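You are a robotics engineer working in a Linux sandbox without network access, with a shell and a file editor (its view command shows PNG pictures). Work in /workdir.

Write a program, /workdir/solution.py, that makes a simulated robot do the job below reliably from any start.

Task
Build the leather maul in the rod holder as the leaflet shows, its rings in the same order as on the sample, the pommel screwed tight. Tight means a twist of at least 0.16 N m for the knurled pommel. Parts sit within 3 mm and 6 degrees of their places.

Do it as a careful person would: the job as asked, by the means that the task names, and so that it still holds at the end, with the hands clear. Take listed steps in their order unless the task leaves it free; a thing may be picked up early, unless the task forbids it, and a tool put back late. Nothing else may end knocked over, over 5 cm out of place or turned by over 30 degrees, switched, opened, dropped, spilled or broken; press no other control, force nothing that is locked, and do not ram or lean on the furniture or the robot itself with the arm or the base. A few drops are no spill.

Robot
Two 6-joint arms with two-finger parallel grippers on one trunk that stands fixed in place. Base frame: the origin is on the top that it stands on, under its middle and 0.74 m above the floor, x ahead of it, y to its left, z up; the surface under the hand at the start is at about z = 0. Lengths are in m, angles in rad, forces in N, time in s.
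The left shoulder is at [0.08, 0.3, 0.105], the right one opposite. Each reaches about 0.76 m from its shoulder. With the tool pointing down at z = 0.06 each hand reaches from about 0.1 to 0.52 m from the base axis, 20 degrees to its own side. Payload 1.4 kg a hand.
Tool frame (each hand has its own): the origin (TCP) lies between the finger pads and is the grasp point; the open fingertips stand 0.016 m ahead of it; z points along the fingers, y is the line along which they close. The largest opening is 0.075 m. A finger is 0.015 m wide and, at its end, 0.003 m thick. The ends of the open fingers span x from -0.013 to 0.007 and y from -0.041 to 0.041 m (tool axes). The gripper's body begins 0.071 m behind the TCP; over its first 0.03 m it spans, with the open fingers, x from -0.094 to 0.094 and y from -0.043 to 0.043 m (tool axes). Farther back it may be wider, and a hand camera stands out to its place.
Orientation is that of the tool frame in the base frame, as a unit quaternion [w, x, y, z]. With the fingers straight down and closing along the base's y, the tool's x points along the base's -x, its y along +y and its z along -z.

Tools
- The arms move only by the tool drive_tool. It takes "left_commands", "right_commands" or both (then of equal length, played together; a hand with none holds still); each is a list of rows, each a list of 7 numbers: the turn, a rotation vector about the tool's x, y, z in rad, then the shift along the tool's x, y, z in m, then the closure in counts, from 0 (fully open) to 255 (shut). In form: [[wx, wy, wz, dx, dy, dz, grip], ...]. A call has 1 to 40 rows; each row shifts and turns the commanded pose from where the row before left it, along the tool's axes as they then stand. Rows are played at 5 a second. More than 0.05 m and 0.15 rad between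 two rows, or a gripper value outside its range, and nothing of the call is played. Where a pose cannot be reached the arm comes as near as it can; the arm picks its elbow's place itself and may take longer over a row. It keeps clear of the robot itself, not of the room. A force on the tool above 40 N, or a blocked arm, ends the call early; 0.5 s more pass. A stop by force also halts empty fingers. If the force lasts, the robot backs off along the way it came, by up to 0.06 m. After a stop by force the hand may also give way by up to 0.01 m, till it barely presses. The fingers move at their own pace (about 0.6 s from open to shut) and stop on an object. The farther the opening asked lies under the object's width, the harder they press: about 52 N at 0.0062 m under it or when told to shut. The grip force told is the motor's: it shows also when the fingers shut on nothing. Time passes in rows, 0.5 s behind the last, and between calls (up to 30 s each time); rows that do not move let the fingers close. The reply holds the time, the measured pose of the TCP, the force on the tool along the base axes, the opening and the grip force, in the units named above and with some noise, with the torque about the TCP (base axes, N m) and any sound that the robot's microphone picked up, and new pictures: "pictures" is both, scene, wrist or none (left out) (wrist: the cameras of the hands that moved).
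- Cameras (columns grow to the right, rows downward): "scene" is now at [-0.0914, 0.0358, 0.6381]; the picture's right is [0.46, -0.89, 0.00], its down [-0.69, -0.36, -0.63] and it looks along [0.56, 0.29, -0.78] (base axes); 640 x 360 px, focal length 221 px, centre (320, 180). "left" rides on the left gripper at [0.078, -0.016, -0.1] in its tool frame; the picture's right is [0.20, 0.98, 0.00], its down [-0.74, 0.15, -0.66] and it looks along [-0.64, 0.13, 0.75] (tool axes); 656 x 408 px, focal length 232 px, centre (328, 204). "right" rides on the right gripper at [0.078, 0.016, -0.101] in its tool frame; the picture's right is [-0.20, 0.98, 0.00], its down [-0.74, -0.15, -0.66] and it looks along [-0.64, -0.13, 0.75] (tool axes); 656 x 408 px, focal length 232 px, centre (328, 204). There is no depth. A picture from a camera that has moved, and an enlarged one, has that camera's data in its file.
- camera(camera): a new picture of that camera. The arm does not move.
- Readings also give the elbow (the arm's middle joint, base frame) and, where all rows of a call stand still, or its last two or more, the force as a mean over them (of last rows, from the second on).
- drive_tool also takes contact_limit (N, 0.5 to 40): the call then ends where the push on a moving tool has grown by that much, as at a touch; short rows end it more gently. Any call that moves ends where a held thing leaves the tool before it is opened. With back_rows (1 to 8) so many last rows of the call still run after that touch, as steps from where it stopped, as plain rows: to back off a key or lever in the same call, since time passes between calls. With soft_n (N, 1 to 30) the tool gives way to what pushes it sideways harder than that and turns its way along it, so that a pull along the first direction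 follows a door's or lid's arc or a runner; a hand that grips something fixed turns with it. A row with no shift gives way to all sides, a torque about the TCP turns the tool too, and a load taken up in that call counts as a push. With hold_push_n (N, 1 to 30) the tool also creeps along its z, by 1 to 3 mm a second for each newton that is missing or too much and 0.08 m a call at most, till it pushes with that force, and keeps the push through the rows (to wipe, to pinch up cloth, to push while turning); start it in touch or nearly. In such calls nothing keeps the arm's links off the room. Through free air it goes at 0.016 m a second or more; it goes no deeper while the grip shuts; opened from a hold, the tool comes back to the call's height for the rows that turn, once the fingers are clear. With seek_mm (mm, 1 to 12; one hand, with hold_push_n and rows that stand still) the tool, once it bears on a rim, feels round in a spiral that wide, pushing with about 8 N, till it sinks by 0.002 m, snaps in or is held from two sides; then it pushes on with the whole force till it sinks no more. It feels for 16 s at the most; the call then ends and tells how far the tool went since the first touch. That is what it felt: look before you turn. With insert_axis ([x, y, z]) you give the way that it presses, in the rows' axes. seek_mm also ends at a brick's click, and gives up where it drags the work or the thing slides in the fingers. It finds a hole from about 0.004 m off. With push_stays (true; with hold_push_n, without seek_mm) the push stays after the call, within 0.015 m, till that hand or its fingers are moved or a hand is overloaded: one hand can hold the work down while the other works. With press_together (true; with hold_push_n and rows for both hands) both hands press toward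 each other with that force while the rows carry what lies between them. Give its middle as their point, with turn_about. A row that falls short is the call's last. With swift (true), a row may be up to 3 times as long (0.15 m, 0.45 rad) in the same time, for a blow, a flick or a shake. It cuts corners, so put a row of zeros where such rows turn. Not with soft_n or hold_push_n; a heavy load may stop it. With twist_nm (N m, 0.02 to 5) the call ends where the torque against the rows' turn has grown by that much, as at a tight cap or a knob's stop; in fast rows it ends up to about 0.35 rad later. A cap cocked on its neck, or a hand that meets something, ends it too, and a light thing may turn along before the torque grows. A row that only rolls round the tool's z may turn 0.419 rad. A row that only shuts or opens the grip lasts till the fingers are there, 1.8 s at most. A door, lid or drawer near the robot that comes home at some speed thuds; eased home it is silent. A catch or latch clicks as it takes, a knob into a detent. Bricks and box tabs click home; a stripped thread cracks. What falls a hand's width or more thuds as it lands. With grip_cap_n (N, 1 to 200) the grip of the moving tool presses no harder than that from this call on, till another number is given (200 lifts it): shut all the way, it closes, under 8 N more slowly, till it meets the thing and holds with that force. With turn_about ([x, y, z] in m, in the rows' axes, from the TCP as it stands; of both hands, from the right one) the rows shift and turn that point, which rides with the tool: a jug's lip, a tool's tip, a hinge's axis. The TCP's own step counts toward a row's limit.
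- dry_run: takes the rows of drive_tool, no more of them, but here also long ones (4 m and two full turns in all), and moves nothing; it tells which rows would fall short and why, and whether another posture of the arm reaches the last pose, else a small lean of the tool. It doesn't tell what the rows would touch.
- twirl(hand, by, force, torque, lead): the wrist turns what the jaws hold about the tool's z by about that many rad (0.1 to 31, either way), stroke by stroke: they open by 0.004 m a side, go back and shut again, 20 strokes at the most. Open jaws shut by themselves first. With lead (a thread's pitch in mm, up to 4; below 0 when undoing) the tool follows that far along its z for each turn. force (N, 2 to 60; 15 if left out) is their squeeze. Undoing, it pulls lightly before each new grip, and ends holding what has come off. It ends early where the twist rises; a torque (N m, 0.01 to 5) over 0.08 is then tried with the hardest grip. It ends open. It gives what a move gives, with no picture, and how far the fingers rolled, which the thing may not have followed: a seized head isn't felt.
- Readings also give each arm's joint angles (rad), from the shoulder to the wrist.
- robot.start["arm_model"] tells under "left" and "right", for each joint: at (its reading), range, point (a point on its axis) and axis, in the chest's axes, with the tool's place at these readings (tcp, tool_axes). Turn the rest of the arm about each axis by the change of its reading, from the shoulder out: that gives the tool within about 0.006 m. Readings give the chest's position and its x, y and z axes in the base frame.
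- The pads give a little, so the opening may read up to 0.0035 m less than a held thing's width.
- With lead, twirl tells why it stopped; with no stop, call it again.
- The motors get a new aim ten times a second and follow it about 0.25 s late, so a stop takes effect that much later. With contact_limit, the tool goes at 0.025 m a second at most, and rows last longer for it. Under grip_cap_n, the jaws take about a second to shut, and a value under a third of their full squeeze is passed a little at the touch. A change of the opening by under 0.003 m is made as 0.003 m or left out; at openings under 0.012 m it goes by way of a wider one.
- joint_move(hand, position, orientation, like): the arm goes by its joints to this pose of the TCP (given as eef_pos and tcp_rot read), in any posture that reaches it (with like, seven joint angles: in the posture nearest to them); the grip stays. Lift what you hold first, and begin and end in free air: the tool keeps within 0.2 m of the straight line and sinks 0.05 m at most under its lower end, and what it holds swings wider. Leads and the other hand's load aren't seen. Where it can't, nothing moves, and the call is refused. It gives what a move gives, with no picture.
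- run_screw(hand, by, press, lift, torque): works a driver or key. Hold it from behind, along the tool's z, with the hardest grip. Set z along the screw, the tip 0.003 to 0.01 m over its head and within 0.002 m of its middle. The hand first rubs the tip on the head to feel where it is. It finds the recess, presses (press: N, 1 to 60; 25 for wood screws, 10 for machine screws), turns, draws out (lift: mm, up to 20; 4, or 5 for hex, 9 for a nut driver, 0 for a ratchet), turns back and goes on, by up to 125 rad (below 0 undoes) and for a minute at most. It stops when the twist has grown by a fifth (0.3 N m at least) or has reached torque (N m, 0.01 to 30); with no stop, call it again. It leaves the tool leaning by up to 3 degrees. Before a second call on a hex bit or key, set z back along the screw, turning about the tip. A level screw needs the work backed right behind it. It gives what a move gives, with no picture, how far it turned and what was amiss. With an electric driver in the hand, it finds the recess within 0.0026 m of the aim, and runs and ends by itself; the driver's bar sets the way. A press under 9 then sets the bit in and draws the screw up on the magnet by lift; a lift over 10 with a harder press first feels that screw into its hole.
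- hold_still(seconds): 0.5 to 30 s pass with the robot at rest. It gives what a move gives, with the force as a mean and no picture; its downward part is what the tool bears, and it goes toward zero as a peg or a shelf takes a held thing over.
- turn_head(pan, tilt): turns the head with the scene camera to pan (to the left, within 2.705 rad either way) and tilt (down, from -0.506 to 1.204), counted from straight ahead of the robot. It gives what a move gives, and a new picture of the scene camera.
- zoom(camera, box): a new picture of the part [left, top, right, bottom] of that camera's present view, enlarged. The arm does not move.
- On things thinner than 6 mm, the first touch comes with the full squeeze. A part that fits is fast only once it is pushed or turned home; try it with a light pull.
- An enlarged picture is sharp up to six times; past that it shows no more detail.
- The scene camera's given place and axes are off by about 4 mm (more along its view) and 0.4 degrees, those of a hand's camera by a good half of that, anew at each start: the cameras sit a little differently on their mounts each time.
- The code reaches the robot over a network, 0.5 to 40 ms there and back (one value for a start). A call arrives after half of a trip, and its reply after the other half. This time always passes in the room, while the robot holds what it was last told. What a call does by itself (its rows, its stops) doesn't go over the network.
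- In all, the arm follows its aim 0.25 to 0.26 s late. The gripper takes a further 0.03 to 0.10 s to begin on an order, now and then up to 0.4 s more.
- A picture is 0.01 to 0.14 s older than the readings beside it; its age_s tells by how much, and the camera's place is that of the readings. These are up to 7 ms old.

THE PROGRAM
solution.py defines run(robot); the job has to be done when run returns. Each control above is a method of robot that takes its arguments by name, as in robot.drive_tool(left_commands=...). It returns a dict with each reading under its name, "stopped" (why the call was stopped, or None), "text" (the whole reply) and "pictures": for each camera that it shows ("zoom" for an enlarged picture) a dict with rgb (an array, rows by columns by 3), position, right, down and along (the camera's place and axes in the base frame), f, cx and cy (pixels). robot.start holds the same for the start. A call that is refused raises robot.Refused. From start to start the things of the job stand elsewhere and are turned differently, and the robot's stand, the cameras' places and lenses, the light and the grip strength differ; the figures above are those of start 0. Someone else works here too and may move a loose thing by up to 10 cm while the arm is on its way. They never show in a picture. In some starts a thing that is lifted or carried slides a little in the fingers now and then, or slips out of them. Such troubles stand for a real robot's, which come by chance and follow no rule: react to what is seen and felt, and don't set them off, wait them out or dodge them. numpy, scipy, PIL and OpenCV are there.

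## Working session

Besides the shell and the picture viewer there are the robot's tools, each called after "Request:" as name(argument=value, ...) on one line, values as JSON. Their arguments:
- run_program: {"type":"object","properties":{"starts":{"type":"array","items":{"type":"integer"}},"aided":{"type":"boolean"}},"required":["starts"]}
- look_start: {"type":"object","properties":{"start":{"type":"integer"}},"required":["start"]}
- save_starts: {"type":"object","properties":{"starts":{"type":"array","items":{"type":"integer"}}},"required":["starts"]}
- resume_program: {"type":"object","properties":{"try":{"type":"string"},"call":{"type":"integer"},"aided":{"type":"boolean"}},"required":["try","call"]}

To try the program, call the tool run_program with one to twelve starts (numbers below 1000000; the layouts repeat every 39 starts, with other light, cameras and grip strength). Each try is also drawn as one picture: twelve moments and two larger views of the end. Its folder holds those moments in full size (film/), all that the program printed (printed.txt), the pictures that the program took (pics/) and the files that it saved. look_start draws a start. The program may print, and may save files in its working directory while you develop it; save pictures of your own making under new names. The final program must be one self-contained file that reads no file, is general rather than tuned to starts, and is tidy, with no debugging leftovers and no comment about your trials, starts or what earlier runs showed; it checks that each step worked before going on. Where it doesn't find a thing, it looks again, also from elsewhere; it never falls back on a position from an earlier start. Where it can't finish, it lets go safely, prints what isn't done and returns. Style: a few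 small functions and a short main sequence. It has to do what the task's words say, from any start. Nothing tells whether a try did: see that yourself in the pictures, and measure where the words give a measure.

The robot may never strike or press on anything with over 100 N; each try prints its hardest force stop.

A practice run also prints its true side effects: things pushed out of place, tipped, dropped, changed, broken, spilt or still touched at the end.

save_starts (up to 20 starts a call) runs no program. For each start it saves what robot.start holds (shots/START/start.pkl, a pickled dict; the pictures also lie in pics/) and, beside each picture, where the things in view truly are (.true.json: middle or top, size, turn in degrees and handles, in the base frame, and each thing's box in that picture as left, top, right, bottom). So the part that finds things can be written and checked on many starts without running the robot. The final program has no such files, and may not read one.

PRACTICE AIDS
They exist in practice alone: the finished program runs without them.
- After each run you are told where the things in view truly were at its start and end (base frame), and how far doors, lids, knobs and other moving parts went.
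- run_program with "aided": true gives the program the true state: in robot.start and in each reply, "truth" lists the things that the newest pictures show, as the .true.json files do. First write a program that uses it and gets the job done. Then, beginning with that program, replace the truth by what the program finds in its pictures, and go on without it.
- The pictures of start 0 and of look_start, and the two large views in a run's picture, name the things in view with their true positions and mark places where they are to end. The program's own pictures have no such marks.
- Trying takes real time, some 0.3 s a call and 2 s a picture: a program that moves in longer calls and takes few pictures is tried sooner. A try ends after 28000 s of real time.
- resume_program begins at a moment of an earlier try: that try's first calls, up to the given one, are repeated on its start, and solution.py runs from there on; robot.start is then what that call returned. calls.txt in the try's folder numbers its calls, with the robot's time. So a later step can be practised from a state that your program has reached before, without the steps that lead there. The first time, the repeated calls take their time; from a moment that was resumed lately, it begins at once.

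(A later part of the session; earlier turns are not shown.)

```bash
cd /workdir; cat src/40_survey.py src/50_bench.py
```

```text
# ---------------------------------------------------------------- finding things on the bench

LEVEL = .015
PEG = .0105


def overhead(pictures):
    """A view straight down, a pixel to the mm, pieced from a wide picture and enlargements of it."""
    eye, size = pictures[0].pose.p, (1700, 800)
    view = dict(position=eye, right=[0, -1, 0], down=[-1, 0, 0], along=[0, 0, -1],
                f=(eye[2] - LEVEL) / MM, cx=(.85 - eye[1]) / MM, cy=(.75 - eye[0]) / MM)
    axes = np.transpose([view["right"], view["down"], view["along"]])

    def lens(f, cx, cy):
        return np.array([[f, 0, cx - .5], [0, f, cy - .5], [0, 0, 1]])

    layers = []
    for picture in pictures:
        warp = lens(picture.f, *picture.centre) @ picture.pose.R.T @ axes @ np.linalg.inv(lens(view["f"], view["cx"], view["cy"]))
        margin = np.minimum.outer(*(np.bartlett(n) * n for n in picture.size[::-1]))
        layer = np.dstack([picture.rgb, margin]).astype("f4")
        ahead = np.add.outer(warp[2, 1] * np.arange(size[1]), warp[2, 0] * np.arange(size[0])) + warp[2, 2] > 0
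        layers.append(cv2.warpPerspective(layer, warp, size, flags=cv2.INTER_LINEAR | cv2.WARP_INVERSE_MAP) * ahead[..., None])
    wide = layers[0][..., :3]
    total, weight = wide * 1e-3, np.full(wide.shape, 1e-3)
    for layer in layers[1:]:
        shown, margin = layer[..., 3] > 4, np.maximum(layer[..., 3:] - 4, 0)
        total += layer[..., :3] * margin * wide[shown].sum(0) / (layer[shown, :3].sum(0) + 1)
        weight += margin
    return Picture(dict(view, rgb=total / weight))


def tint(rgb, wood):
    """Colour against the wood's, as logarithms: red to green, green to blue, and a third of the lightness."""
    return np.log((rgb + 8) / (wood + 8)) @ np.float32([[1, 0, 0], [-1, 1, 1 / 3], [0, -1, 0]])


class Scan:
    """The edges and colours in an overhead view, from which each thing is wiped once it is found."""

    def __init__(self, view, wood):
        self.edges = [(view.grain(1) * np.exp(-k * np.pi / 4 * 1j)).real.clip(0).astype("f4") for k in range(8)]
        self.view, self.colours = view, tint(cv2.blur(view.rgb.astype("f4"), (3, 3)), wood).astype("f4")
        self.open, self.covers = (view.rgb.max(2) > 0).astype("u1"), []

    def patch(self, points):
        hull = cv2.convexHull(self.view.project(points).clip(-1e4, 1e4).astype("i4"))
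        return cv2.fillConvexPoly(np.zeros_like(self.open), hull, 1)

    def wipe(self, thing):
        self.covers.append((thing.kind.shape, thing.pose))
        for solid in thing.kind.shape:
            self.open[cv2.dilate(self.patch(thing.pose @ solid.corners()), np.ones((5, 5))) > 0] = 0

    def wipe_arm(self, arm):
        points, radii, _ = arm.body(arm.q, arm.opening)
        for point, radius in zip(points[0], radii):
            if point[2] < self.view.pose.p[2] - .1:
                self.open[self.patch(point + .9 * radius * circle(np.arange(16) * .39)) > 0] = 0

    def areas(self, mask):
        """The pixels of a mask's two largest areas."""
        mask = cv2.morphologyEx(mask * self.open, cv2.MORPH_OPEN, np.ones((9, 9)))
        labels = ndimage.label(cv2.dilate(mask, np.ones((25, 25))))[0] * mask
        return [np.argwhere(labels == k)[:, ::-1] for k in np.argsort(-np.bincount(labels[labels > 0], minlength=3))[:2]]

    def search(self, kind, attitudes, step=.004):
        """Poses all over the bench at which a kind's outline lies on edges of its colour, with their scores, the best first."""
        tinted = (kind.off_colour(self.colours) < .12).astype("u1") if kind.tints else self.open
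        mask = self.open * cv2.dilate(cv2.erode(tinted, np.ones((2, 2))), np.ones((8, 8)))
        edges = np.array([cv2.dilate(way * mask, cv2.getStructuringElement(cv2.MORPH_ELLIPSE, (5, 5))) for way in self.edges])
        cells, offsets = np.mgrid[.05:.7:.2, -.7:.8:.2].transpose(1, 2, 0), np.arange(-.1, .0999, step)
        scores = np.zeros((len(attitudes), cells.shape[0], len(offsets), cells.shape[1], len(offsets)))
        for k, i, j in np.ndindex(len(attitudes), *cells.shape[:2]):
            pose = attitudes[k] + np.r_[cells[i, j], 0]
            points, along = outline(self.view, kind.shape, pose, (), border=-200)
            pixels = self.view.project((pose @ points)[:, None] + offsets[:, None] * FLAT).clip(0, self.view.size - 1).astype(int)
            ways = np.round(np.arctan2(along[:, 1], along[:, 0]) * 8 / np.pi).astype(int) % 8
            scores[k, i, :, j] = edges[ways[:, None, None], pixels[:, :, None, 1], pixels[:, None, :, 0]].sum(0) / max(len(ways), 50)
        scores = scores.reshape(len(attitudes), len(cells) * len(offsets), -1)
        best = cv2.GaussianBlur(scores.max(0), (3, 3), .5)
        spots = np.argwhere(best == ndimage.maximum_filter(best, 7))
        return [(best[i, j], attitudes[scores[:, i, j].argmax()] + np.r_[cells[0, 0] - .1 + [i * step, j * step], 0])
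                for i, j in spots[np.argsort(-best[tuple(spots.T)])[:kind.count + 4]]]

    def fixture(self, kind, guesses, spin, shift=.004):
        """The best match for a thing that stands flat on the bench."""
        pose, quality = max((fit(self.view, kind.shape, pose, shift * FLAT, 0, spin) for pose in guesses), key=lambda pair: pair[1])
        if quality < .2:
            raise Trouble(f"the {kind.name} is not in sight")
        return Thing(kind, pose, quality=quality)


def headings(first, last, step, pose=Pose(np.zeros(3))):
    return [pose.turned(turn(UP * yaw * DEG), np.zeros(3)) for yaw in range(first, last, step)]


def box(name, low, high):
    low, high = np.array(low), np.array(high)
    return Thing(Kind(name, [Slab(*(high - low) / MM)]), Pose(np.r_[(low + high)[:2] / 2, low[2]]))


def find_top(scan):
    """The wooden top, from its far left corner."""
    wooden = cv2.erode((norm(scan.colours * [1, 1, .3]) < .08).astype("u1"), np.ones((5, 5)))
    corner = scan.view.spot(np.array([np.argmax(wooden.mean(0) > .12), np.argmax(wooden.mean(1) > .05)]) - 2, 0)
    return box("bench", corner - [.9, 1.16, .1], corner)


def find_leaflet(scan, top):
    paper = (scan.colours[..., 2] > 0) & (scan.colours[..., 1] < -.07)
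    pixels = scan.areas(cv2.dilate(paper * scan.patch(top.corners), np.ones((5, 5))))[0]
    if len(pixels) < 20000:
        raise Trouble("the leaflet is not in sight")
    left, right = (scan.view.spot(pixels[(pixels @ [side, 2]).argmax()] - [2 * side, 2], 0) for side in (-1, 1))
    R = align(np.array([0., 1., 0.]), left - right) @ turn([0, -60 * DEG, 0])
    return Thing(LEAFLET, Pose((left + right) / 2 + R[:, 0] * .152, R))


def find_mats(scan):
    for pixels in scan.areas(norm((scan.colours - [.025, -.06, -.11]) * [1, 1.2, .5]) < .055):
        if len(pixels) > 10000:
            middle = scan.view.spot((pixels.min(0) + pixels.max(0)) / 2, MAT.height) * FLAT
            guesses = [pose + middle + shift for pose in headings(-4, 5, 4) for shift in .014 * circle(np.arange(4) * np.pi / 2)]
            yield scan.fixture(MAT, guesses, .03, .01)


def find_fixtures(scan, top):
    leaflet = find_leaflet(scan, top)
    scan.wipe(leaflet)
    holder = scan.fixture(HOLDER, [pose for _, pose in scan.search(HOLDER, headings(-45, 45, 15))], .06)
    socket = scan.fixture(Kind("socket", SOCKET), [holder.pose @ pose for pose in headings(0, 60, 30)], .02, .001)
    holder.pose.R = holder.pose.R @ turn(UP * np.pi / 2 * (np.cos(6 * turn_vector(holder.pose.R.T @ socket.pose.R)[2]) < 0))
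    sample = scan.fixture(SAMPLE, [pose for _, pose in scan.search(SAMPLE, headings(0, 1, 1))], 0)
    scan.wipe(sample)
    pedestal = scan.fixture(PEDESTAL, [pose + sample.pose.p for pose in headings(-45, 45, 15)], .1)
    return [holder, sample, pedestal, leaflet, *find_mats(scan)]


def ground(fixed, points):
    """The height of the bench, or of a mat or a plate, under some points."""
    return np.max([thing.kind.shape[0].height * MM * (thing.distance(points * FLAT + UP * MM) < 0)
                   for thing in fixed if thing.kind in (MAT, HOLDER, PEDESTAL)], 0)


def resting(fixed, kind, place):
    """How a round thing can rest at a place: flat, or leaning on an edge."""
    around, radius = circle(np.arange(36) * np.pi / 18), kind.shape[0].r[0]
    heights = ground(fixed, place + radius * around)
    step, share = heights.max(), np.mean(heights > 0)
    levels = [step] * int(share > .35) + [0] * int(share < .25)
    poses = [Pose(place * FLAT + UP * (level + PEG * (kind is WASHER))) for level in levels]
    if 0 < share < .75:
        slope = np.arcsin(min(step / radius / (1 + max(np.cos(np.pi * share), 0)), .7))
        poses.append(Pose(place * FLAT + UP * radius * np.sin(slope), turn(np.cross(unit(heights @ around), UP) * slope)))
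    return poses


def settle(scan, fixed, kind, guess):
    """Fits a part where a search has seen it, resting on whatever is there."""
    view, rim, fits = scan.view, UP * min(kind.height, .015), []
    pixel = view.project(guess @ rim)
    for pose in resting(fixed, kind, guess.p):
        pose += view.spot(pixel, (pose @ rim)[2]) - pose @ rim
        fits.append(fit(view, kind.shape, pose, .003 * FLAT, .12 * (pose.axis[2] < 1)))
    if max(quality for _, quality in fits) < .6:
        fits.append(fit(view, kind.shape, guess, .003 * FLAT, .15))
    pose, quality = max(fits, key=lambda pair: pair[1] + .05 * (pair[0].axis[2] == 1) - (pair[0].axis[2] < .75))
    face = pose @ (rim + circle(np.arange(24) * .26) * kind.radius * .8)
    colour = np.median(sample(scan.colours, view.project(face)), 0)
    return Thing(kind, pose, colour, quality - max(kind.off_colour(colour) - .07, 0) * 2)


def find_round(scan, fixed, wanted):
    """The round things that lie flat or lean on an edge."""
    attitudes = [Pose(UP * .007)] + headings(0, 360, 90, Pose(UP * .007, turn([.42, 0, 0])))
    hits = [(score, kind, pose) for kind in wanted for score, pose in scan.search(kind, attitudes)]
    found = []
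    for part in sorted((settle(scan, fixed, kind, pose) for score, kind, pose in hits if score > .42), key=lambda part: -part.quality):
        pixel = scan.view.project(part.middle)
        if part.quality > .33 and all(norm(scan.view.project(other.middle) - pixel) > 22 for other in found):
            found.append(part)
    return found


def lying(low, high, step):
    """Attitudes of a thing on its side that rests on two of its rims (radius, height)."""
    R = turn([0, np.pi / 2 + np.arctan2(low[0] - high[0], high[1] - low[1]), 0])
    return headings(0, 360, step, Pose(-UP * (R @ [low[0], 0, low[1]])[2], R))


def find_rod(scan, fixed):
    """The rod, standing or else lying."""
    view, fits = scan.view, []
    for _, pose in scan.search(ROD, [Pose(UP * .004)])[:3]:
        foot = view.spot(view.project(pose.p), ground(fixed, pose.p + .01 * circle(np.arange(6))).max())
        fits += [fit(view, ROD.shape, Pose(foot, turn(UP * spin)), .003 * FLAT, .005, .1) for spin in (0, .5)]
    if max(quality for _, quality in fits) < .5:
        head = Kind("head", ROD.shape[1:2] + [Solid([(5, 15), (5, 70)])], STEEL)
        for _, pose in scan.search(head, lying((.026, .015), (.005, .226), 10)):
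            fits += [fit(view, ROD.shape, Pose(pose.p, pose.R @ turn(UP * spin)), leeway(pose.p - view.pose.p, .003, .003), .06, .15, scan.covers)
                     for spin in (0, .5)]
    pose, quality = max(fits, key=lambda pair: pair[1])
    return [Thing(ROD, pose, quality=quality)] * (quality > .3)


def photograph(robot):
    """A wide picture of the bench and enlargements of all its parts."""
    wide = Picture(robot.turn_head(pan=0., tilt=1.)["pictures"]["scene"])
    spots = np.array([(x, y, 0) for x in (.15, .46) for y in (.52, .175, -.175, -.52)])
    return [wide] + [enlarge(robot, "scene", wide, wide.project(spot), (wide.pose.inverse @ spot)[2] * 1050 / wide.f) for spot in spots]


def find_room(top, holder):
    """The walls at the bench's far and left edges, and the shelf that overhangs its right side."""
    (x, y, _), (front, middle, _) = top.corners.max(0), holder.pose.p
    return [box("back wall", (x + .01, -2, 0), (2, 2, 2)), box("left wall", (-1, y, 0), (2, 2, 2)),
            box("shelf", (front + .165, -2, .39), (2, middle - .22, 1))]


def leather(colour):
    return min(LEATHERS, key=lambda name: unlike(colour, LEATHERS[name]))


def band_colour(picture, wood, pose, height):
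    """The colour of a stack of rings at some height."""
    eye = pose.inverse @ picture.pose.p
    points = circle(np.arctan2(eye[1], eye[0]) + np.linspace(-.7, .7, 15)) * RING.radius + UP * height
    return np.median(tint(sample(picture.rgb.astype("f4"), picture.project(pose @ points)), wood), 0)


def exposure(picture, wide):
    """How much brighter an enlargement is than the picture that it is cut from."""
    pixels = np.mgrid[.1:.9:20j, .1:.9:20j].reshape(2, -1).T * picture.size
    points = picture.pose @ np.c_[pixels - picture.centre, np.full(len(pixels), picture.f)]
    return np.mean(sample(picture.rgb.astype("f4"), pixels), 0) / np.mean(sample(wide.rgb.astype("f4"), wide.project(points)), 0)


def ring_order(robot, wide, wood, pose):
    """The leathers of the sample's rings, from the bottom up."""
    picture = enlarge(robot, "scene", wide, wide.project(pose @ (UP * .17)), min(1200 / wide.f, 6))
    pose = certain(fit(picture, SAMPLE.shape, pose, .003 * FLAT), SAMPLE.name, .25)
    heights = SAMPLE.shape[2].z[0] + (np.arange(RING.count) + .5) * RING.height
    return [leather(band_colour(picture, wood * exposure(picture, wide), pose, height)) for height in heights]


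# ---------------------------------------------------------------- what stands where, and ways round it

HOVER = .055


class Bench:
    """Both arms and all that is known to stand round them."""

    def __init__(self, robot):
        self.robot, self.arms = robot, [Arm(robot, hand) for hand in ("left", "right")]
        self.fixed, self.loose, self.built, self.empty, self.order = [], [], [], [], []
        self.setbacks, self.random, self.sightings = 0, np.random.default_rng(0), {}

    def whim(self):
        """A chance cost, so that a step that has failed is tried in another way."""
        return self.random.random() * min(self.setbacks, 3)

    def other(self, arm):
        return self.arms[arm is self.arms[0]]

    def park(self):
        for arm in self.arms:
            self.travel(arm, PARKED)

    def add(self, kind):
        self.built.append(Thing(kind, next_seat(self)))
        self.setbacks = 0

    def survey(self):
        """Looks at the whole bench from the head, with the arms parked."""
        pictures = photograph(self.robot)
        self.wide, view = pictures[0], overhead(pictures)
        self.wood = np.median(view.rgb[550:700, 700:1000], (0, 1))
        scan = Scan(view, self.wood)
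        if not self.order:
            self.top, self.fixed = find_top(scan), []
            self.blind(scan)
            fixtures = find_fixtures(scan, self.top)
            self.holder, self.sample, self.pedestal = fixtures[:3]
            self.fixed = [self.top, *fixtures, *find_room(self.top, self.holder), POST, *PLATES]
            self.order = ring_order(self.robot, self.wide, self.wood, self.sample.pose)
        self.loose = []
        for thing in self.spot(scan, [kind for kind in (*PARTS, STAND) if self.missing(kind)]):
            self.loose += [thing] * bool(self.missing(thing.kind))

    def look_around(self, kind):
        """Looks for a kind of part with the hands' cameras, and pauses after each view."""
        for (swing, roll), arm in itertools.product(((45, -90), (0, -90), (-45, 90), (0, 90), (-60, -90), (90, 90)), self.arms):
            side = np.sign(arm.pivots[0, 1]) * DEG
            R = pointing(swing * side, 35 * DEG) @ turn(UP * roll * side)
            q = arm.solve(Pose(arm.pivots[0] * FLAT + .2 * circle(swing * side) + UP * .28, R))
            if self.gaps(arm, q, WIDEST, None, self.obstacles(arm, parked=True)).min() > .02:
                self.travel(arm, q)
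                wide = Picture(self.robot.camera(camera=arm.hand)["pictures"][arm.hand])
                view = overhead([wide] + [enlarge(self.robot, arm.hand, wide, wide.size * k, 1.9) for k in np.ndindex(2, 2)])
                spots = np.mgrid[0:.5:.01, -.7:.7:.01, 0:1].reshape(3, -1).T
                colours = sample(view.rgb.astype("f4"), view.project(spots[(self.top.distance(spots) < MM) & (ground(self.fixed, spots) == 0)]))
                scan = Scan(view, np.median(colours[colours.min(1) > 0], 0))
                for thing in self.spot(scan, [kind]):
                    apart = all(other.distance(thing.middle) > .025 for other in self.loose if other.kind is kind)
                    self.loose += [thing] * (apart and thing.quality > .5)
                yield

    def blind(self, scan):
        """Wipes what is not loose from a scan."""
        corners = self.top.corners[:4]
        scan.open &= scan.patch(np.vstack([corners, corners + [.3, 0, 0]]))
        for arm in self.arms:
            scan.wipe_arm(arm)
        for thing in [POST, *PLATES, *self.built, *(thing for thing in self.fixed if thing.kind in (SAMPLE, LEAFLET))]:
            scan.wipe(thing)

    def spot(self, scan, kinds):
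        """The things of some kinds in a scan, the most certain first; less certain where a hand has found nothing."""
        self.blind(scan)
        seen = find_rod(scan, self.fixed) if ROD in kinds else []
        for thing in (Thing(Kind("boss", HOLDER.shape[1:]), self.holder.pose), self.pedestal, *seen):
            scan.wipe(thing)
        seen += find_round(scan, self.fixed, [kind for kind in kinds if kind is not ROD])
        for thing in seen:
            thing.quality -= .2 * sum(norm(thing.middle - place) < .015 for place in self.empty)
            thing.quality *= self.top.distance(thing.middle * FLAT) < MM
        return sorted((thing for thing in seen if thing.quality > .3), key=lambda thing: -thing.quality)

    def missing(self, kind):
        return kind.count - sum(thing.kind is kind for thing in self.loose + self.built)

    def gaps(self, arm, qs, opening, held, things):
        """For some postures, how far the arm stays from each thing, and last from itself."""
        points, radii, links = arm.body(qs, opening, held)
        gaps = [(thing.distance(points[:, links > 0]) - radii[links > 0]).min(1) for thing in things]
        near, far = links < 2, links > 2
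        own = norm(points[:, near, None] - points[:, None, far]) - radii[near, None] - radii[far]
        wrist = ((points[:, links == 4][:, 0] - arm.pivots[0]) * circle((np.atleast_2d(qs)[:, 0]) * arm.axes[0, 2])).sum(1)
        return np.array(gaps + [np.minimum(own.min((1, 2)) + .009, wrist - .055)])

    def obstacles(self, arm, parked=False):
        """All that an arm must keep off, with the other arm as it stands or as it would be parked."""
        other = self.other(arm)
        return self.fixed + self.loose + self.built + [other.balls(PARKED if parked else other.q)]

    def clear(self, arm, postures, things):
        """Whether a way through some postures keeps a margin, which may shrink toward its ends."""
        qs = np.vstack([np.linspace(a, b, int(span(a, b) / .02) + 2) for a, b in zip(postures, postures[1:])])
        gaps = self.gaps(arm, qs, max(arm.opening, arm.width), arm.held, things)
        along = np.r_[0, np.cumsum(span(qs[1:], qs[:-1]))]
        ramps = np.minimum(gaps[:, :1] + .12 * along, gaps[:, -1:] + .12 * (along[-1] - along))
        return (gaps >= np.minimum(ramps - .003, .025)).all()

    def route(self, arm, goal, things):
        """Postures that lead to a goal: straight, or by way of one or two others."""
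        if self.clear(arm, [arm.q, goal], things):
            return [goal]
        random = np.random.default_rng(0)
        ways = arm.q + np.sort(random.random((600, 2, 1)), 1) * (goal - arm.q)
        ways += random.normal(size=(600, 2, 6)) * [.3, .4, .4, .4, .3, .4] * random.random((600, 1, 1)) * 1.5
        ways[:300, 1] = ways[:300, 0]
        ways = ways.clip(arm.range[:, 0] + .06, arm.range[:, 1] - .06)
        free = self.gaps(arm, ways.reshape(-1, 6), max(arm.opening, arm.width), arm.held, things).min(0) > .025
        ways = [[arm.q, *way, goal] for way in ways[free.reshape(-1, 2).all(1)]] + [[arm.q, PARKED, PARKED, goal]]
        ways.sort(key=lambda way: sum(map(span, way, way[1:])))
        return next((way[1:] for way in ways if self.clear(arm, way, things)), None)

    def travel(self, arm, goal):
        """Moves an arm to a posture; the other one gives way if need be."""
        if goal is None:
            raise Trouble("a pose is out of reach")
        if span(arm.q, goal) < .025:
            return
        things = self.obstacles(arm)
        crowded = self.gaps(arm, goal, WIDEST, arm.held, things[-1:])[0, 0] < .05 and span(self.other(arm).q, PARKED) > .025
        way = None if crowded else self.route(arm, goal, things)
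        if way is None and goal is not PARKED:
            self.travel(self.other(arm), PARKED)
            way = self.route(arm, goal, self.obstacles(arm))
        if way is None:
            raise Trouble(f"the {arm.hand} arm has no free way")
        arm.bear(goal)
        arm.refuge = None
        arm.follow([q for a, b in zip([arm.q] + way, way) if span(a, b) for q in arm.sweep(a, b)])

    def reaches(self, arm, place, hold, lifts, things, step=15):
        """The tool's poses round a place's axis at which it holds a thing there, with their costs, the best first."""
        poses = [place @ spin @ hold.pose.inverse for spin in headings(0, 360, step)]
        ways = [(pose, [pose + UP * lift for lift in lifts] + [pose + standoff(hold.kind, pose)]) for pose in poses]
        found = [(pose, [arm.solve(stop, 4 * DEG) for stop in way]) for pose, way in ways if arm.solve(way[0]) is not None]
        found = [(pose, qs) for pose, qs in found if all(q is not None for q in qs)]
        if not found:
            return []
        qs = np.array([qs for _, qs in found])
        gaps = self.gaps(arm, qs.reshape(-1, 6), gape(hold.kind), None, things).reshape(-1, *qs.shape[:2]).min(2)
        below = [isinstance(thing, Thing) and thing.corners[:, 2].max() < place.p[2] + .002 for thing in things] + [False]
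        room = gaps[~np.array(below)].min(0)
        strain = (((qs - arm.range.mean(1)) / np.ptp(arm.range, axis=1) * 2) ** 4)[..., 1:].sum(2).max(1)
        costs = strain + 2 * (1 - room / .02).clip(0) ** 2 + .2 * abs(qs[:, 0, 5])
        return sorted(((cost, pose) for cost, (pose, _), gap in zip(costs, found, gaps.min(0)) if gap > 0), key=lambda pair: pair[0])


def gape(kind):
    return min(2 * kind.waist + .026, WIDEST)


def standoff(kind, pose):
    """The way back from a pose at which the fingers are round a part."""
    return -pose.axis * .07 if kind is ROD else UP * HOVER


def span(a, b):
    """About how far the hand goes between two postures."""
    return norm((b - a) * [.45, .45, .35, .25, .2, .12])
```

```bash
cd /workdir; cat src/55_plan.py src/60_pick.py
```

```text
# ---------------------------------------------------------------- choosing a hand and a grip

SEAT = .021
PROTRUSION = .066
CORNER = np.array([.008, 0, .016])
BITES = {DISC: (2, 6), COLLAR: (0, 2), RING: (0, 3), WASHER: (-3, 0), POMMEL: (4, 8)}


def holds(kind):
    """Ways to hold a kind of part, as its pose in the tool's frame, with their costs."""
    if kind is ROD:
        for lean, height in [*itertools.product((62, 68, 76, 86, 100, 116), (.062, .054, .07, .1)), (53, .14), (45, .155)]:
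            R = pointing(0, lean * DEG)
            yield abs(height - .06) * 30 + abs(lean - 62) / 30, Thing(kind, Pose(UP * height - R @ [0, 0, .004], R).inverse)
        return
    for lean, bite in itertools.product((35, 29, 40, 45, 15, 0, -15, -28, -38), BITES[kind]):
        R = pointing(0, lean * DEG)
        corner = np.array([-.002 * np.sign(lean), 0, bite * MM])
        yield abs(lean - 35) / 15 + (bite != BITES[kind][0]), Thing(kind, Pose(corner - R @ (CORNER * [np.sign(lean), 0, 1]), R).inverse)


def next_seat(bench):
    """Where the next part comes to rest."""
    height = SEAT + ROD.shape[1].z[-1] + sum(part.kind.height for part in bench.built[1:]) if bench.built else SEAT
    return bench.holder.pose + UP * height


def tip_of(bench):
    return Pose(bench.holder.pose.p + UP * (SEAT + ROD.height))


def plunge(bench):
    """How far down the rod a hand can bring the next part."""
    return np.clip(tip_of(bench).p[2] - next_seat(bench).p[2], .018, PROTRUSION) - .009


def stations(bench, arm, hold, step=15):
    """The tool's poses at which a held part stands in the socket or on the rod's tip."""
    things = [thing for thing in bench.obstacles(arm, parked=True) if thing not in bench.built[:1]]
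    if hold.kind is ROD:
        arm.view.pose = arm.mount
        nearer = unit((hold.pose.inverse @ arm.mount.p) * FLAT) * .02
        in_sight = arm.view.shows(arm.view.project(hold.pose @ (nearer - UP * .003)))
        return bench.reaches(arm, next_seat(bench), hold, (0, HOVER), things, step) if in_sight else []
    return bench.reaches(arm, tip_of(bench), hold, (0, -plunge(bench)), things, step)


def picks(bench, part, ways):
    """Ways (cost, arm, hold) to hold a part, each with the best pose of the tool to pick it up so; the best first."""
    found = []
    for cost, arm, hold in ways:
        things = [thing for thing in bench.obstacles(arm, parked=True) if thing is not part]
        if norm((part.pose.p - arm.pivots[0]) * FLAT) < .75:
            options = bench.reaches(arm, part.pose, hold, (.004, .025, HOVER), things)
            found += [(cost + extra, arm, hold, pose) for extra, pose in options[:1]]
    return sorted(found, key=lambda pick: pick[0])


def serving(bench, kind):
    """The ways (cost, arm, hold) in which a kind of part can be brought to its place."""
    least = 5 if kind is ROD else 1
    ways = [(cost, arm, hold, stations(bench, arm, hold)) for arm in bench.arms for cost, hold in holds(kind)]
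    ways = [(cost + found[least - 1][0], arm, hold) for cost, arm, hold, found in ways if len(found) >= least]
    return sorted(ways, key=lambda way: way[0])


def free_places(bench, part):
    """Free, level places at which a part could stand."""
    spots = np.mgrid[.12:.5:.03, -.6:.7:.03, 0:1].reshape(3, -1).T
    spots[:, 2] = ground(bench.fixed, spots)
    others = [other for other in bench.fixed + bench.loose + bench.built if other is not part and other.kind is not MAT]
    for spot in spots:
        rim = spot + circle(np.arange(12) * np.pi / 6) * (part.kind.radius + .015)
        line = spot + np.linspace(0, UP * part.kind.height, 8)
        room = min(other.distance(line).min() for other in others if other is not bench.top) - part.kind.radius
        if np.ptp(ground(bench.fixed, rim)) == 0 and room > .025 and bench.top.distance(rim * FLAT).max() < MM:
            yield spot, room


def set_down(bench, part, arm, hold, then):
    """Where to stand a part so that it can be picked up in one of some ways: the part as it would be, and the tool's pose."""
    things, arms = [thing for thing in bench.obstacles(arm, parked=True) if thing is not part], {arm, *(way[1] for way in then[:1])}

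    def awkward(place):
        return sum((norm((place[0] - other.pivots[0]) * FLAT) - .36) ** 2 for other in arms) - min(place[1], .06) / 4

    for spot, _ in sorted(free_places(bench, part), key=awkward)[:40]:
        thing = Thing(part.kind, Pose(spot), part.colour)
        options = bench.reaches(arm, thing.pose, hold, (.01, HOVER), things)
        if options and (not then or picks(bench, thing, then[:4])):
            return thing, options[0][1]


def confusion(bench, eye):
    """A cost for a view in which the sample stands behind the rod."""
    return max(1 - angle((tip_of(bench).p - eye) * FLAT, (bench.sample.pose.p - eye) * FLAT) / (15 * DEG), 0)


def watch_posture(bench, arm):
    """A posture from which an arm's camera sees the rod's tip across the other hand's line of sight."""
    tip, things, worker = tip_of(bench).p, bench.obstacles(arm), bench.other(arm)
    line, spots = unit(worker.pose.axis * FLAT), tip + .02 * circle(np.arange(4) * np.pi / 2)
    options = []
    for swing, radius, yaw in itertools.product(range(-90, 91, 15), (.2, .27, .34), (0, -25, 25, -50, 50)):
        heading = arm.bearing(tip) + swing * DEG
        pose = Pose(arm.pivots[0] * FLAT + radius * circle(heading) + UP * .32, pointing(heading + yaw * DEG, 50 * DEG))
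        eye, q = pose @ arm.mount, arm.solve(pose, 4 * DEG)
        right, down, along = eye.inverse @ tip
        if q is not None and norm(pose.p - tip) > .15 and abs(right) < .9 * along and .1 * along < -down < .6 * along:
            cost = abs(unit((tip - eye.p) * FLAT) @ line) + 2 * norm(tip - eye.p) + radius + .2 * span(arm.q, q) + abs(yaw) / 300
            options.append((cost + confusion(bench, eye.p) + .3 * bench.whim(), q, eye.p))
    for _, q, eye in sorted(options, key=lambda option: option[0]):
        if bench.gaps(arm, q, WIDEST, None, things).min() > .025 and things[-1].distance(arm.forward(q).p) > .09:
            if not things[-1].hides(spots, eye).any() and bench.gaps(arm, q, WIDEST, None, things[-1:])[0, 0] > .06:
                return q


# ---------------------------------------------------------------- picking up and putting down

def slack(across, height, tilt=.02, spin=.1):
    return np.array([across * MM, across * MM, height * MM, tilt, tilt, spin])


def mate(hold, near, place):
    """The tool's pose, close to another, at which what it holds stands at a place."""
    R = align(near.R @ hold.pose.axis, place.axis) @ near.R
    return Pose(place.p - R @ hold.pose.p, R)


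def rise(arm):
    """Draws a hand up and back from where it starts, over the standing rod and under the shelf."""
    steps = [(0, .15, 5), (0, .215, 21), (0, .3, 42)] if arm.hand == "left" else [(0, .125, 25), (.05, .2, 38), (.07, .3, 45)]
    arm.drive([Pose(arm.pose.p * FLAT + [-back, 0, height], pointing(0, lean * DEG)) for back, height, lean in steps])
    arm.follow(arm.sweep(arm.q, PARKED))


def locate(bench, arm, part, shift, tilt, zoom):
    """The pose of a part as the hand's camera sees it."""
    if part.kind is ROD:
        picture, shape = arm.look(part.pose @ (UP * .035), zoom * .7), ROD.shape[1:]
    else:
        picture, shape = arm.look(part.middle, zoom), part.kind.shape
    pose, quality = fit(picture, shape, part.pose, shift, tilt, covers=[arm.fingers()])
    if quality < .4:
        bench.empty.append(part.middle)
        raise Trouble(f"the {part.kind.name} is not where it was")
    return pose


def way_out(bench, arm):
    """Straight up, or else low along the rod's length if it lies under something."""
    lift, back = arm.pose + UP * HOVER, -(arm.pose @ arm.held.pose).axis * FLAT * .13
    tall = [thing for thing in bench.fixed if thing.kind in (LEAFLET, SAMPLE)]
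    corners = np.vstack([Thing(arm.held.kind, pose @ arm.held.pose).corners for pose in (lift, arm.pose + UP * HOVER / 2)])
    if min(thing.distance(corners).min() for thing in tall) < .01 and arm.held.kind is ROD:
        return [arm.pose + UP * .02, arm.pose + UP * .03 + back, lift + back]
    return [lift]


def pick(bench, part, arm, hold, pose):
    """Finds a part with the hand's camera, grips it and lifts it."""
    away, expected = standoff(part.kind, pose), part.middle
    arm.opening = gape(part.kind)
    bench.travel(arm, arm.solve(pose + away))
    part.pose = locate(bench, arm, part, leeway(UP, .008, .011), .06, 2.5)
    if norm(part.middle - expected) > .035:
        raise Trouble(f"the {part.kind.name} has been moved")
    arm.refuge = mate(hold, pose, part.pose) + away
    arm.glide([arm.refuge + away * share for share in (-.15, -.6)], .02)
    part.pose = locate(bench, arm, part, .003, .03, 3.5)
    goal = mate(hold, pose, part.pose)
    arm.glide([goal + away * .33, goal + away * .1], .008)
    arm.nudge(goal + UP * .003, hold.pose @ (UP * norm(hold.pose.p)), slack(1.2, 1.5, .03), 3)
    arm.glide([goal + UP * -.003], .004)
    arm.jaws(0, grip_cap_n=part.kind.squeeze)
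    check_grip(arm, part.kind)
    bench.loose.remove(part)
    arm.held, arm.refuge = Thing(part.kind, hold.pose, part.colour), None
    arm.bear(arm.q)
    arm.glide(way_out(bench, arm), .015)
    check_grip(arm, part.kind)


def check_grip(arm, kind):
    if abs(arm.width - 2 * kind.waist + .001) > .005:
        raise Trouble(f"the {kind.name} is not in the fingers")


def see_held(arm, picture, slide, covers=()):
    """Measures how a part sits in the fingers, where it may have slid by about so much, and gives its pose."""
    kind, guess, covers = arm.held.kind, arm.pose @ arm.held.pose, [arm.fingers(), *covers]
    check_grip(arm, kind)
    if kind is ROD:
        spins, shift = headings(-30, 30, 15) if slide > .005 else headings(0, 1, 1), leeway(guess.axis, slide, min(slide, .004))
        fits = [fit(picture, kind.shape, guess @ spin, shift, min(10 * slide, .08), min(20 * slide, .12), covers) for spin in spins]
    else:
        fits = [fit(picture, kind.shape, guess, leeway(arm.pose.R[:, 1], slide / 2, slide), (.02, 30 * slide), covers=covers)]
    arm.held.pose = arm.pose.inverse @ certain(max(fits, key=lambda pair: pair[1]), f"{kind.name} in the fingers", .4)
    return arm.pose @ arm.held.pose


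def inspect(arm):
    """Looks for a part in the fingers after it has been carried."""
    if arm.held.kind is ROD:
        return see_held(arm, arm.look(arm.pose @ arm.held.pose @ (UP * .01), 1.6), .02)
    return see_held(arm, arm.look(arm.pose @ arm.held.middle, 3), .005)


def release(arm):
    """Opens the fingers and draws them clear of what they held."""
    kind = arm.held.kind
    arm.jaws(gape(kind))
    arm.held = None
    arm.bear(arm.q)
    arm.glide([arm.pose + standoff(kind, arm.pose)], .02)


def put_down(bench, arm, then=()):
    """Stands what a hand holds on a free place."""
    with suppress(Trouble):
        inspect(arm)
    found = set_down(bench, arm.held, arm, arm.held, then)
    if not found:
        raise Trouble(f"there is no place for the {arm.held.kind.name}")
    thing, pose = found
    bench.travel(arm, arm.solve(pose + UP * HOVER))
    with suppress(Trouble):
        inspect(arm)
    pose = mate(arm.held, pose, thing.pose)
    arm.glide([pose + UP * .015])
    arm.nudge(pose + UP * .013, arm.held.pose.p, slack(4, 3, .015), 2)
    arm.press(-UP, 2, 3)
    bench.loose.append(thing)
    release(arm)


def fetch(bench, parts, ways):
    """Picks up one of some parts in one of some ways, if need be after bringing it within reach. Gives the arm."""
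    def best(ways):
        options = [(cost + 3 * max(.6 - part.quality, 0) + bench.whim(), part, *rest) for part in parts for cost, *rest in picks(bench, part, ways)]
        return [option[1:] for option in sorted(options, key=lambda option: option[0])]

    if not best(ways):
        relays = best([(cost, arm, hold) for arm in bench.arms for cost, hold in holds(parts[0].kind)])
        relay = next((relay for relay in relays[:8] if set_down(bench, *relay[:3], ways)), None)
        if relay is None:
            bench.empty += [part.middle for part in parts]
            raise Trouble(f"the {parts[0].kind.name} is out of reach")
        pick(bench, *relay)
        put_down(bench, relay[1], ways)
        parts = bench.loose[-1:]
    for part, arm, hold, pose in best(ways)[:1]:
        pick(bench, part, arm, hold, pose)
        return arm
    raise Trouble(f"the {parts[0].kind.name} is out of reach")
```

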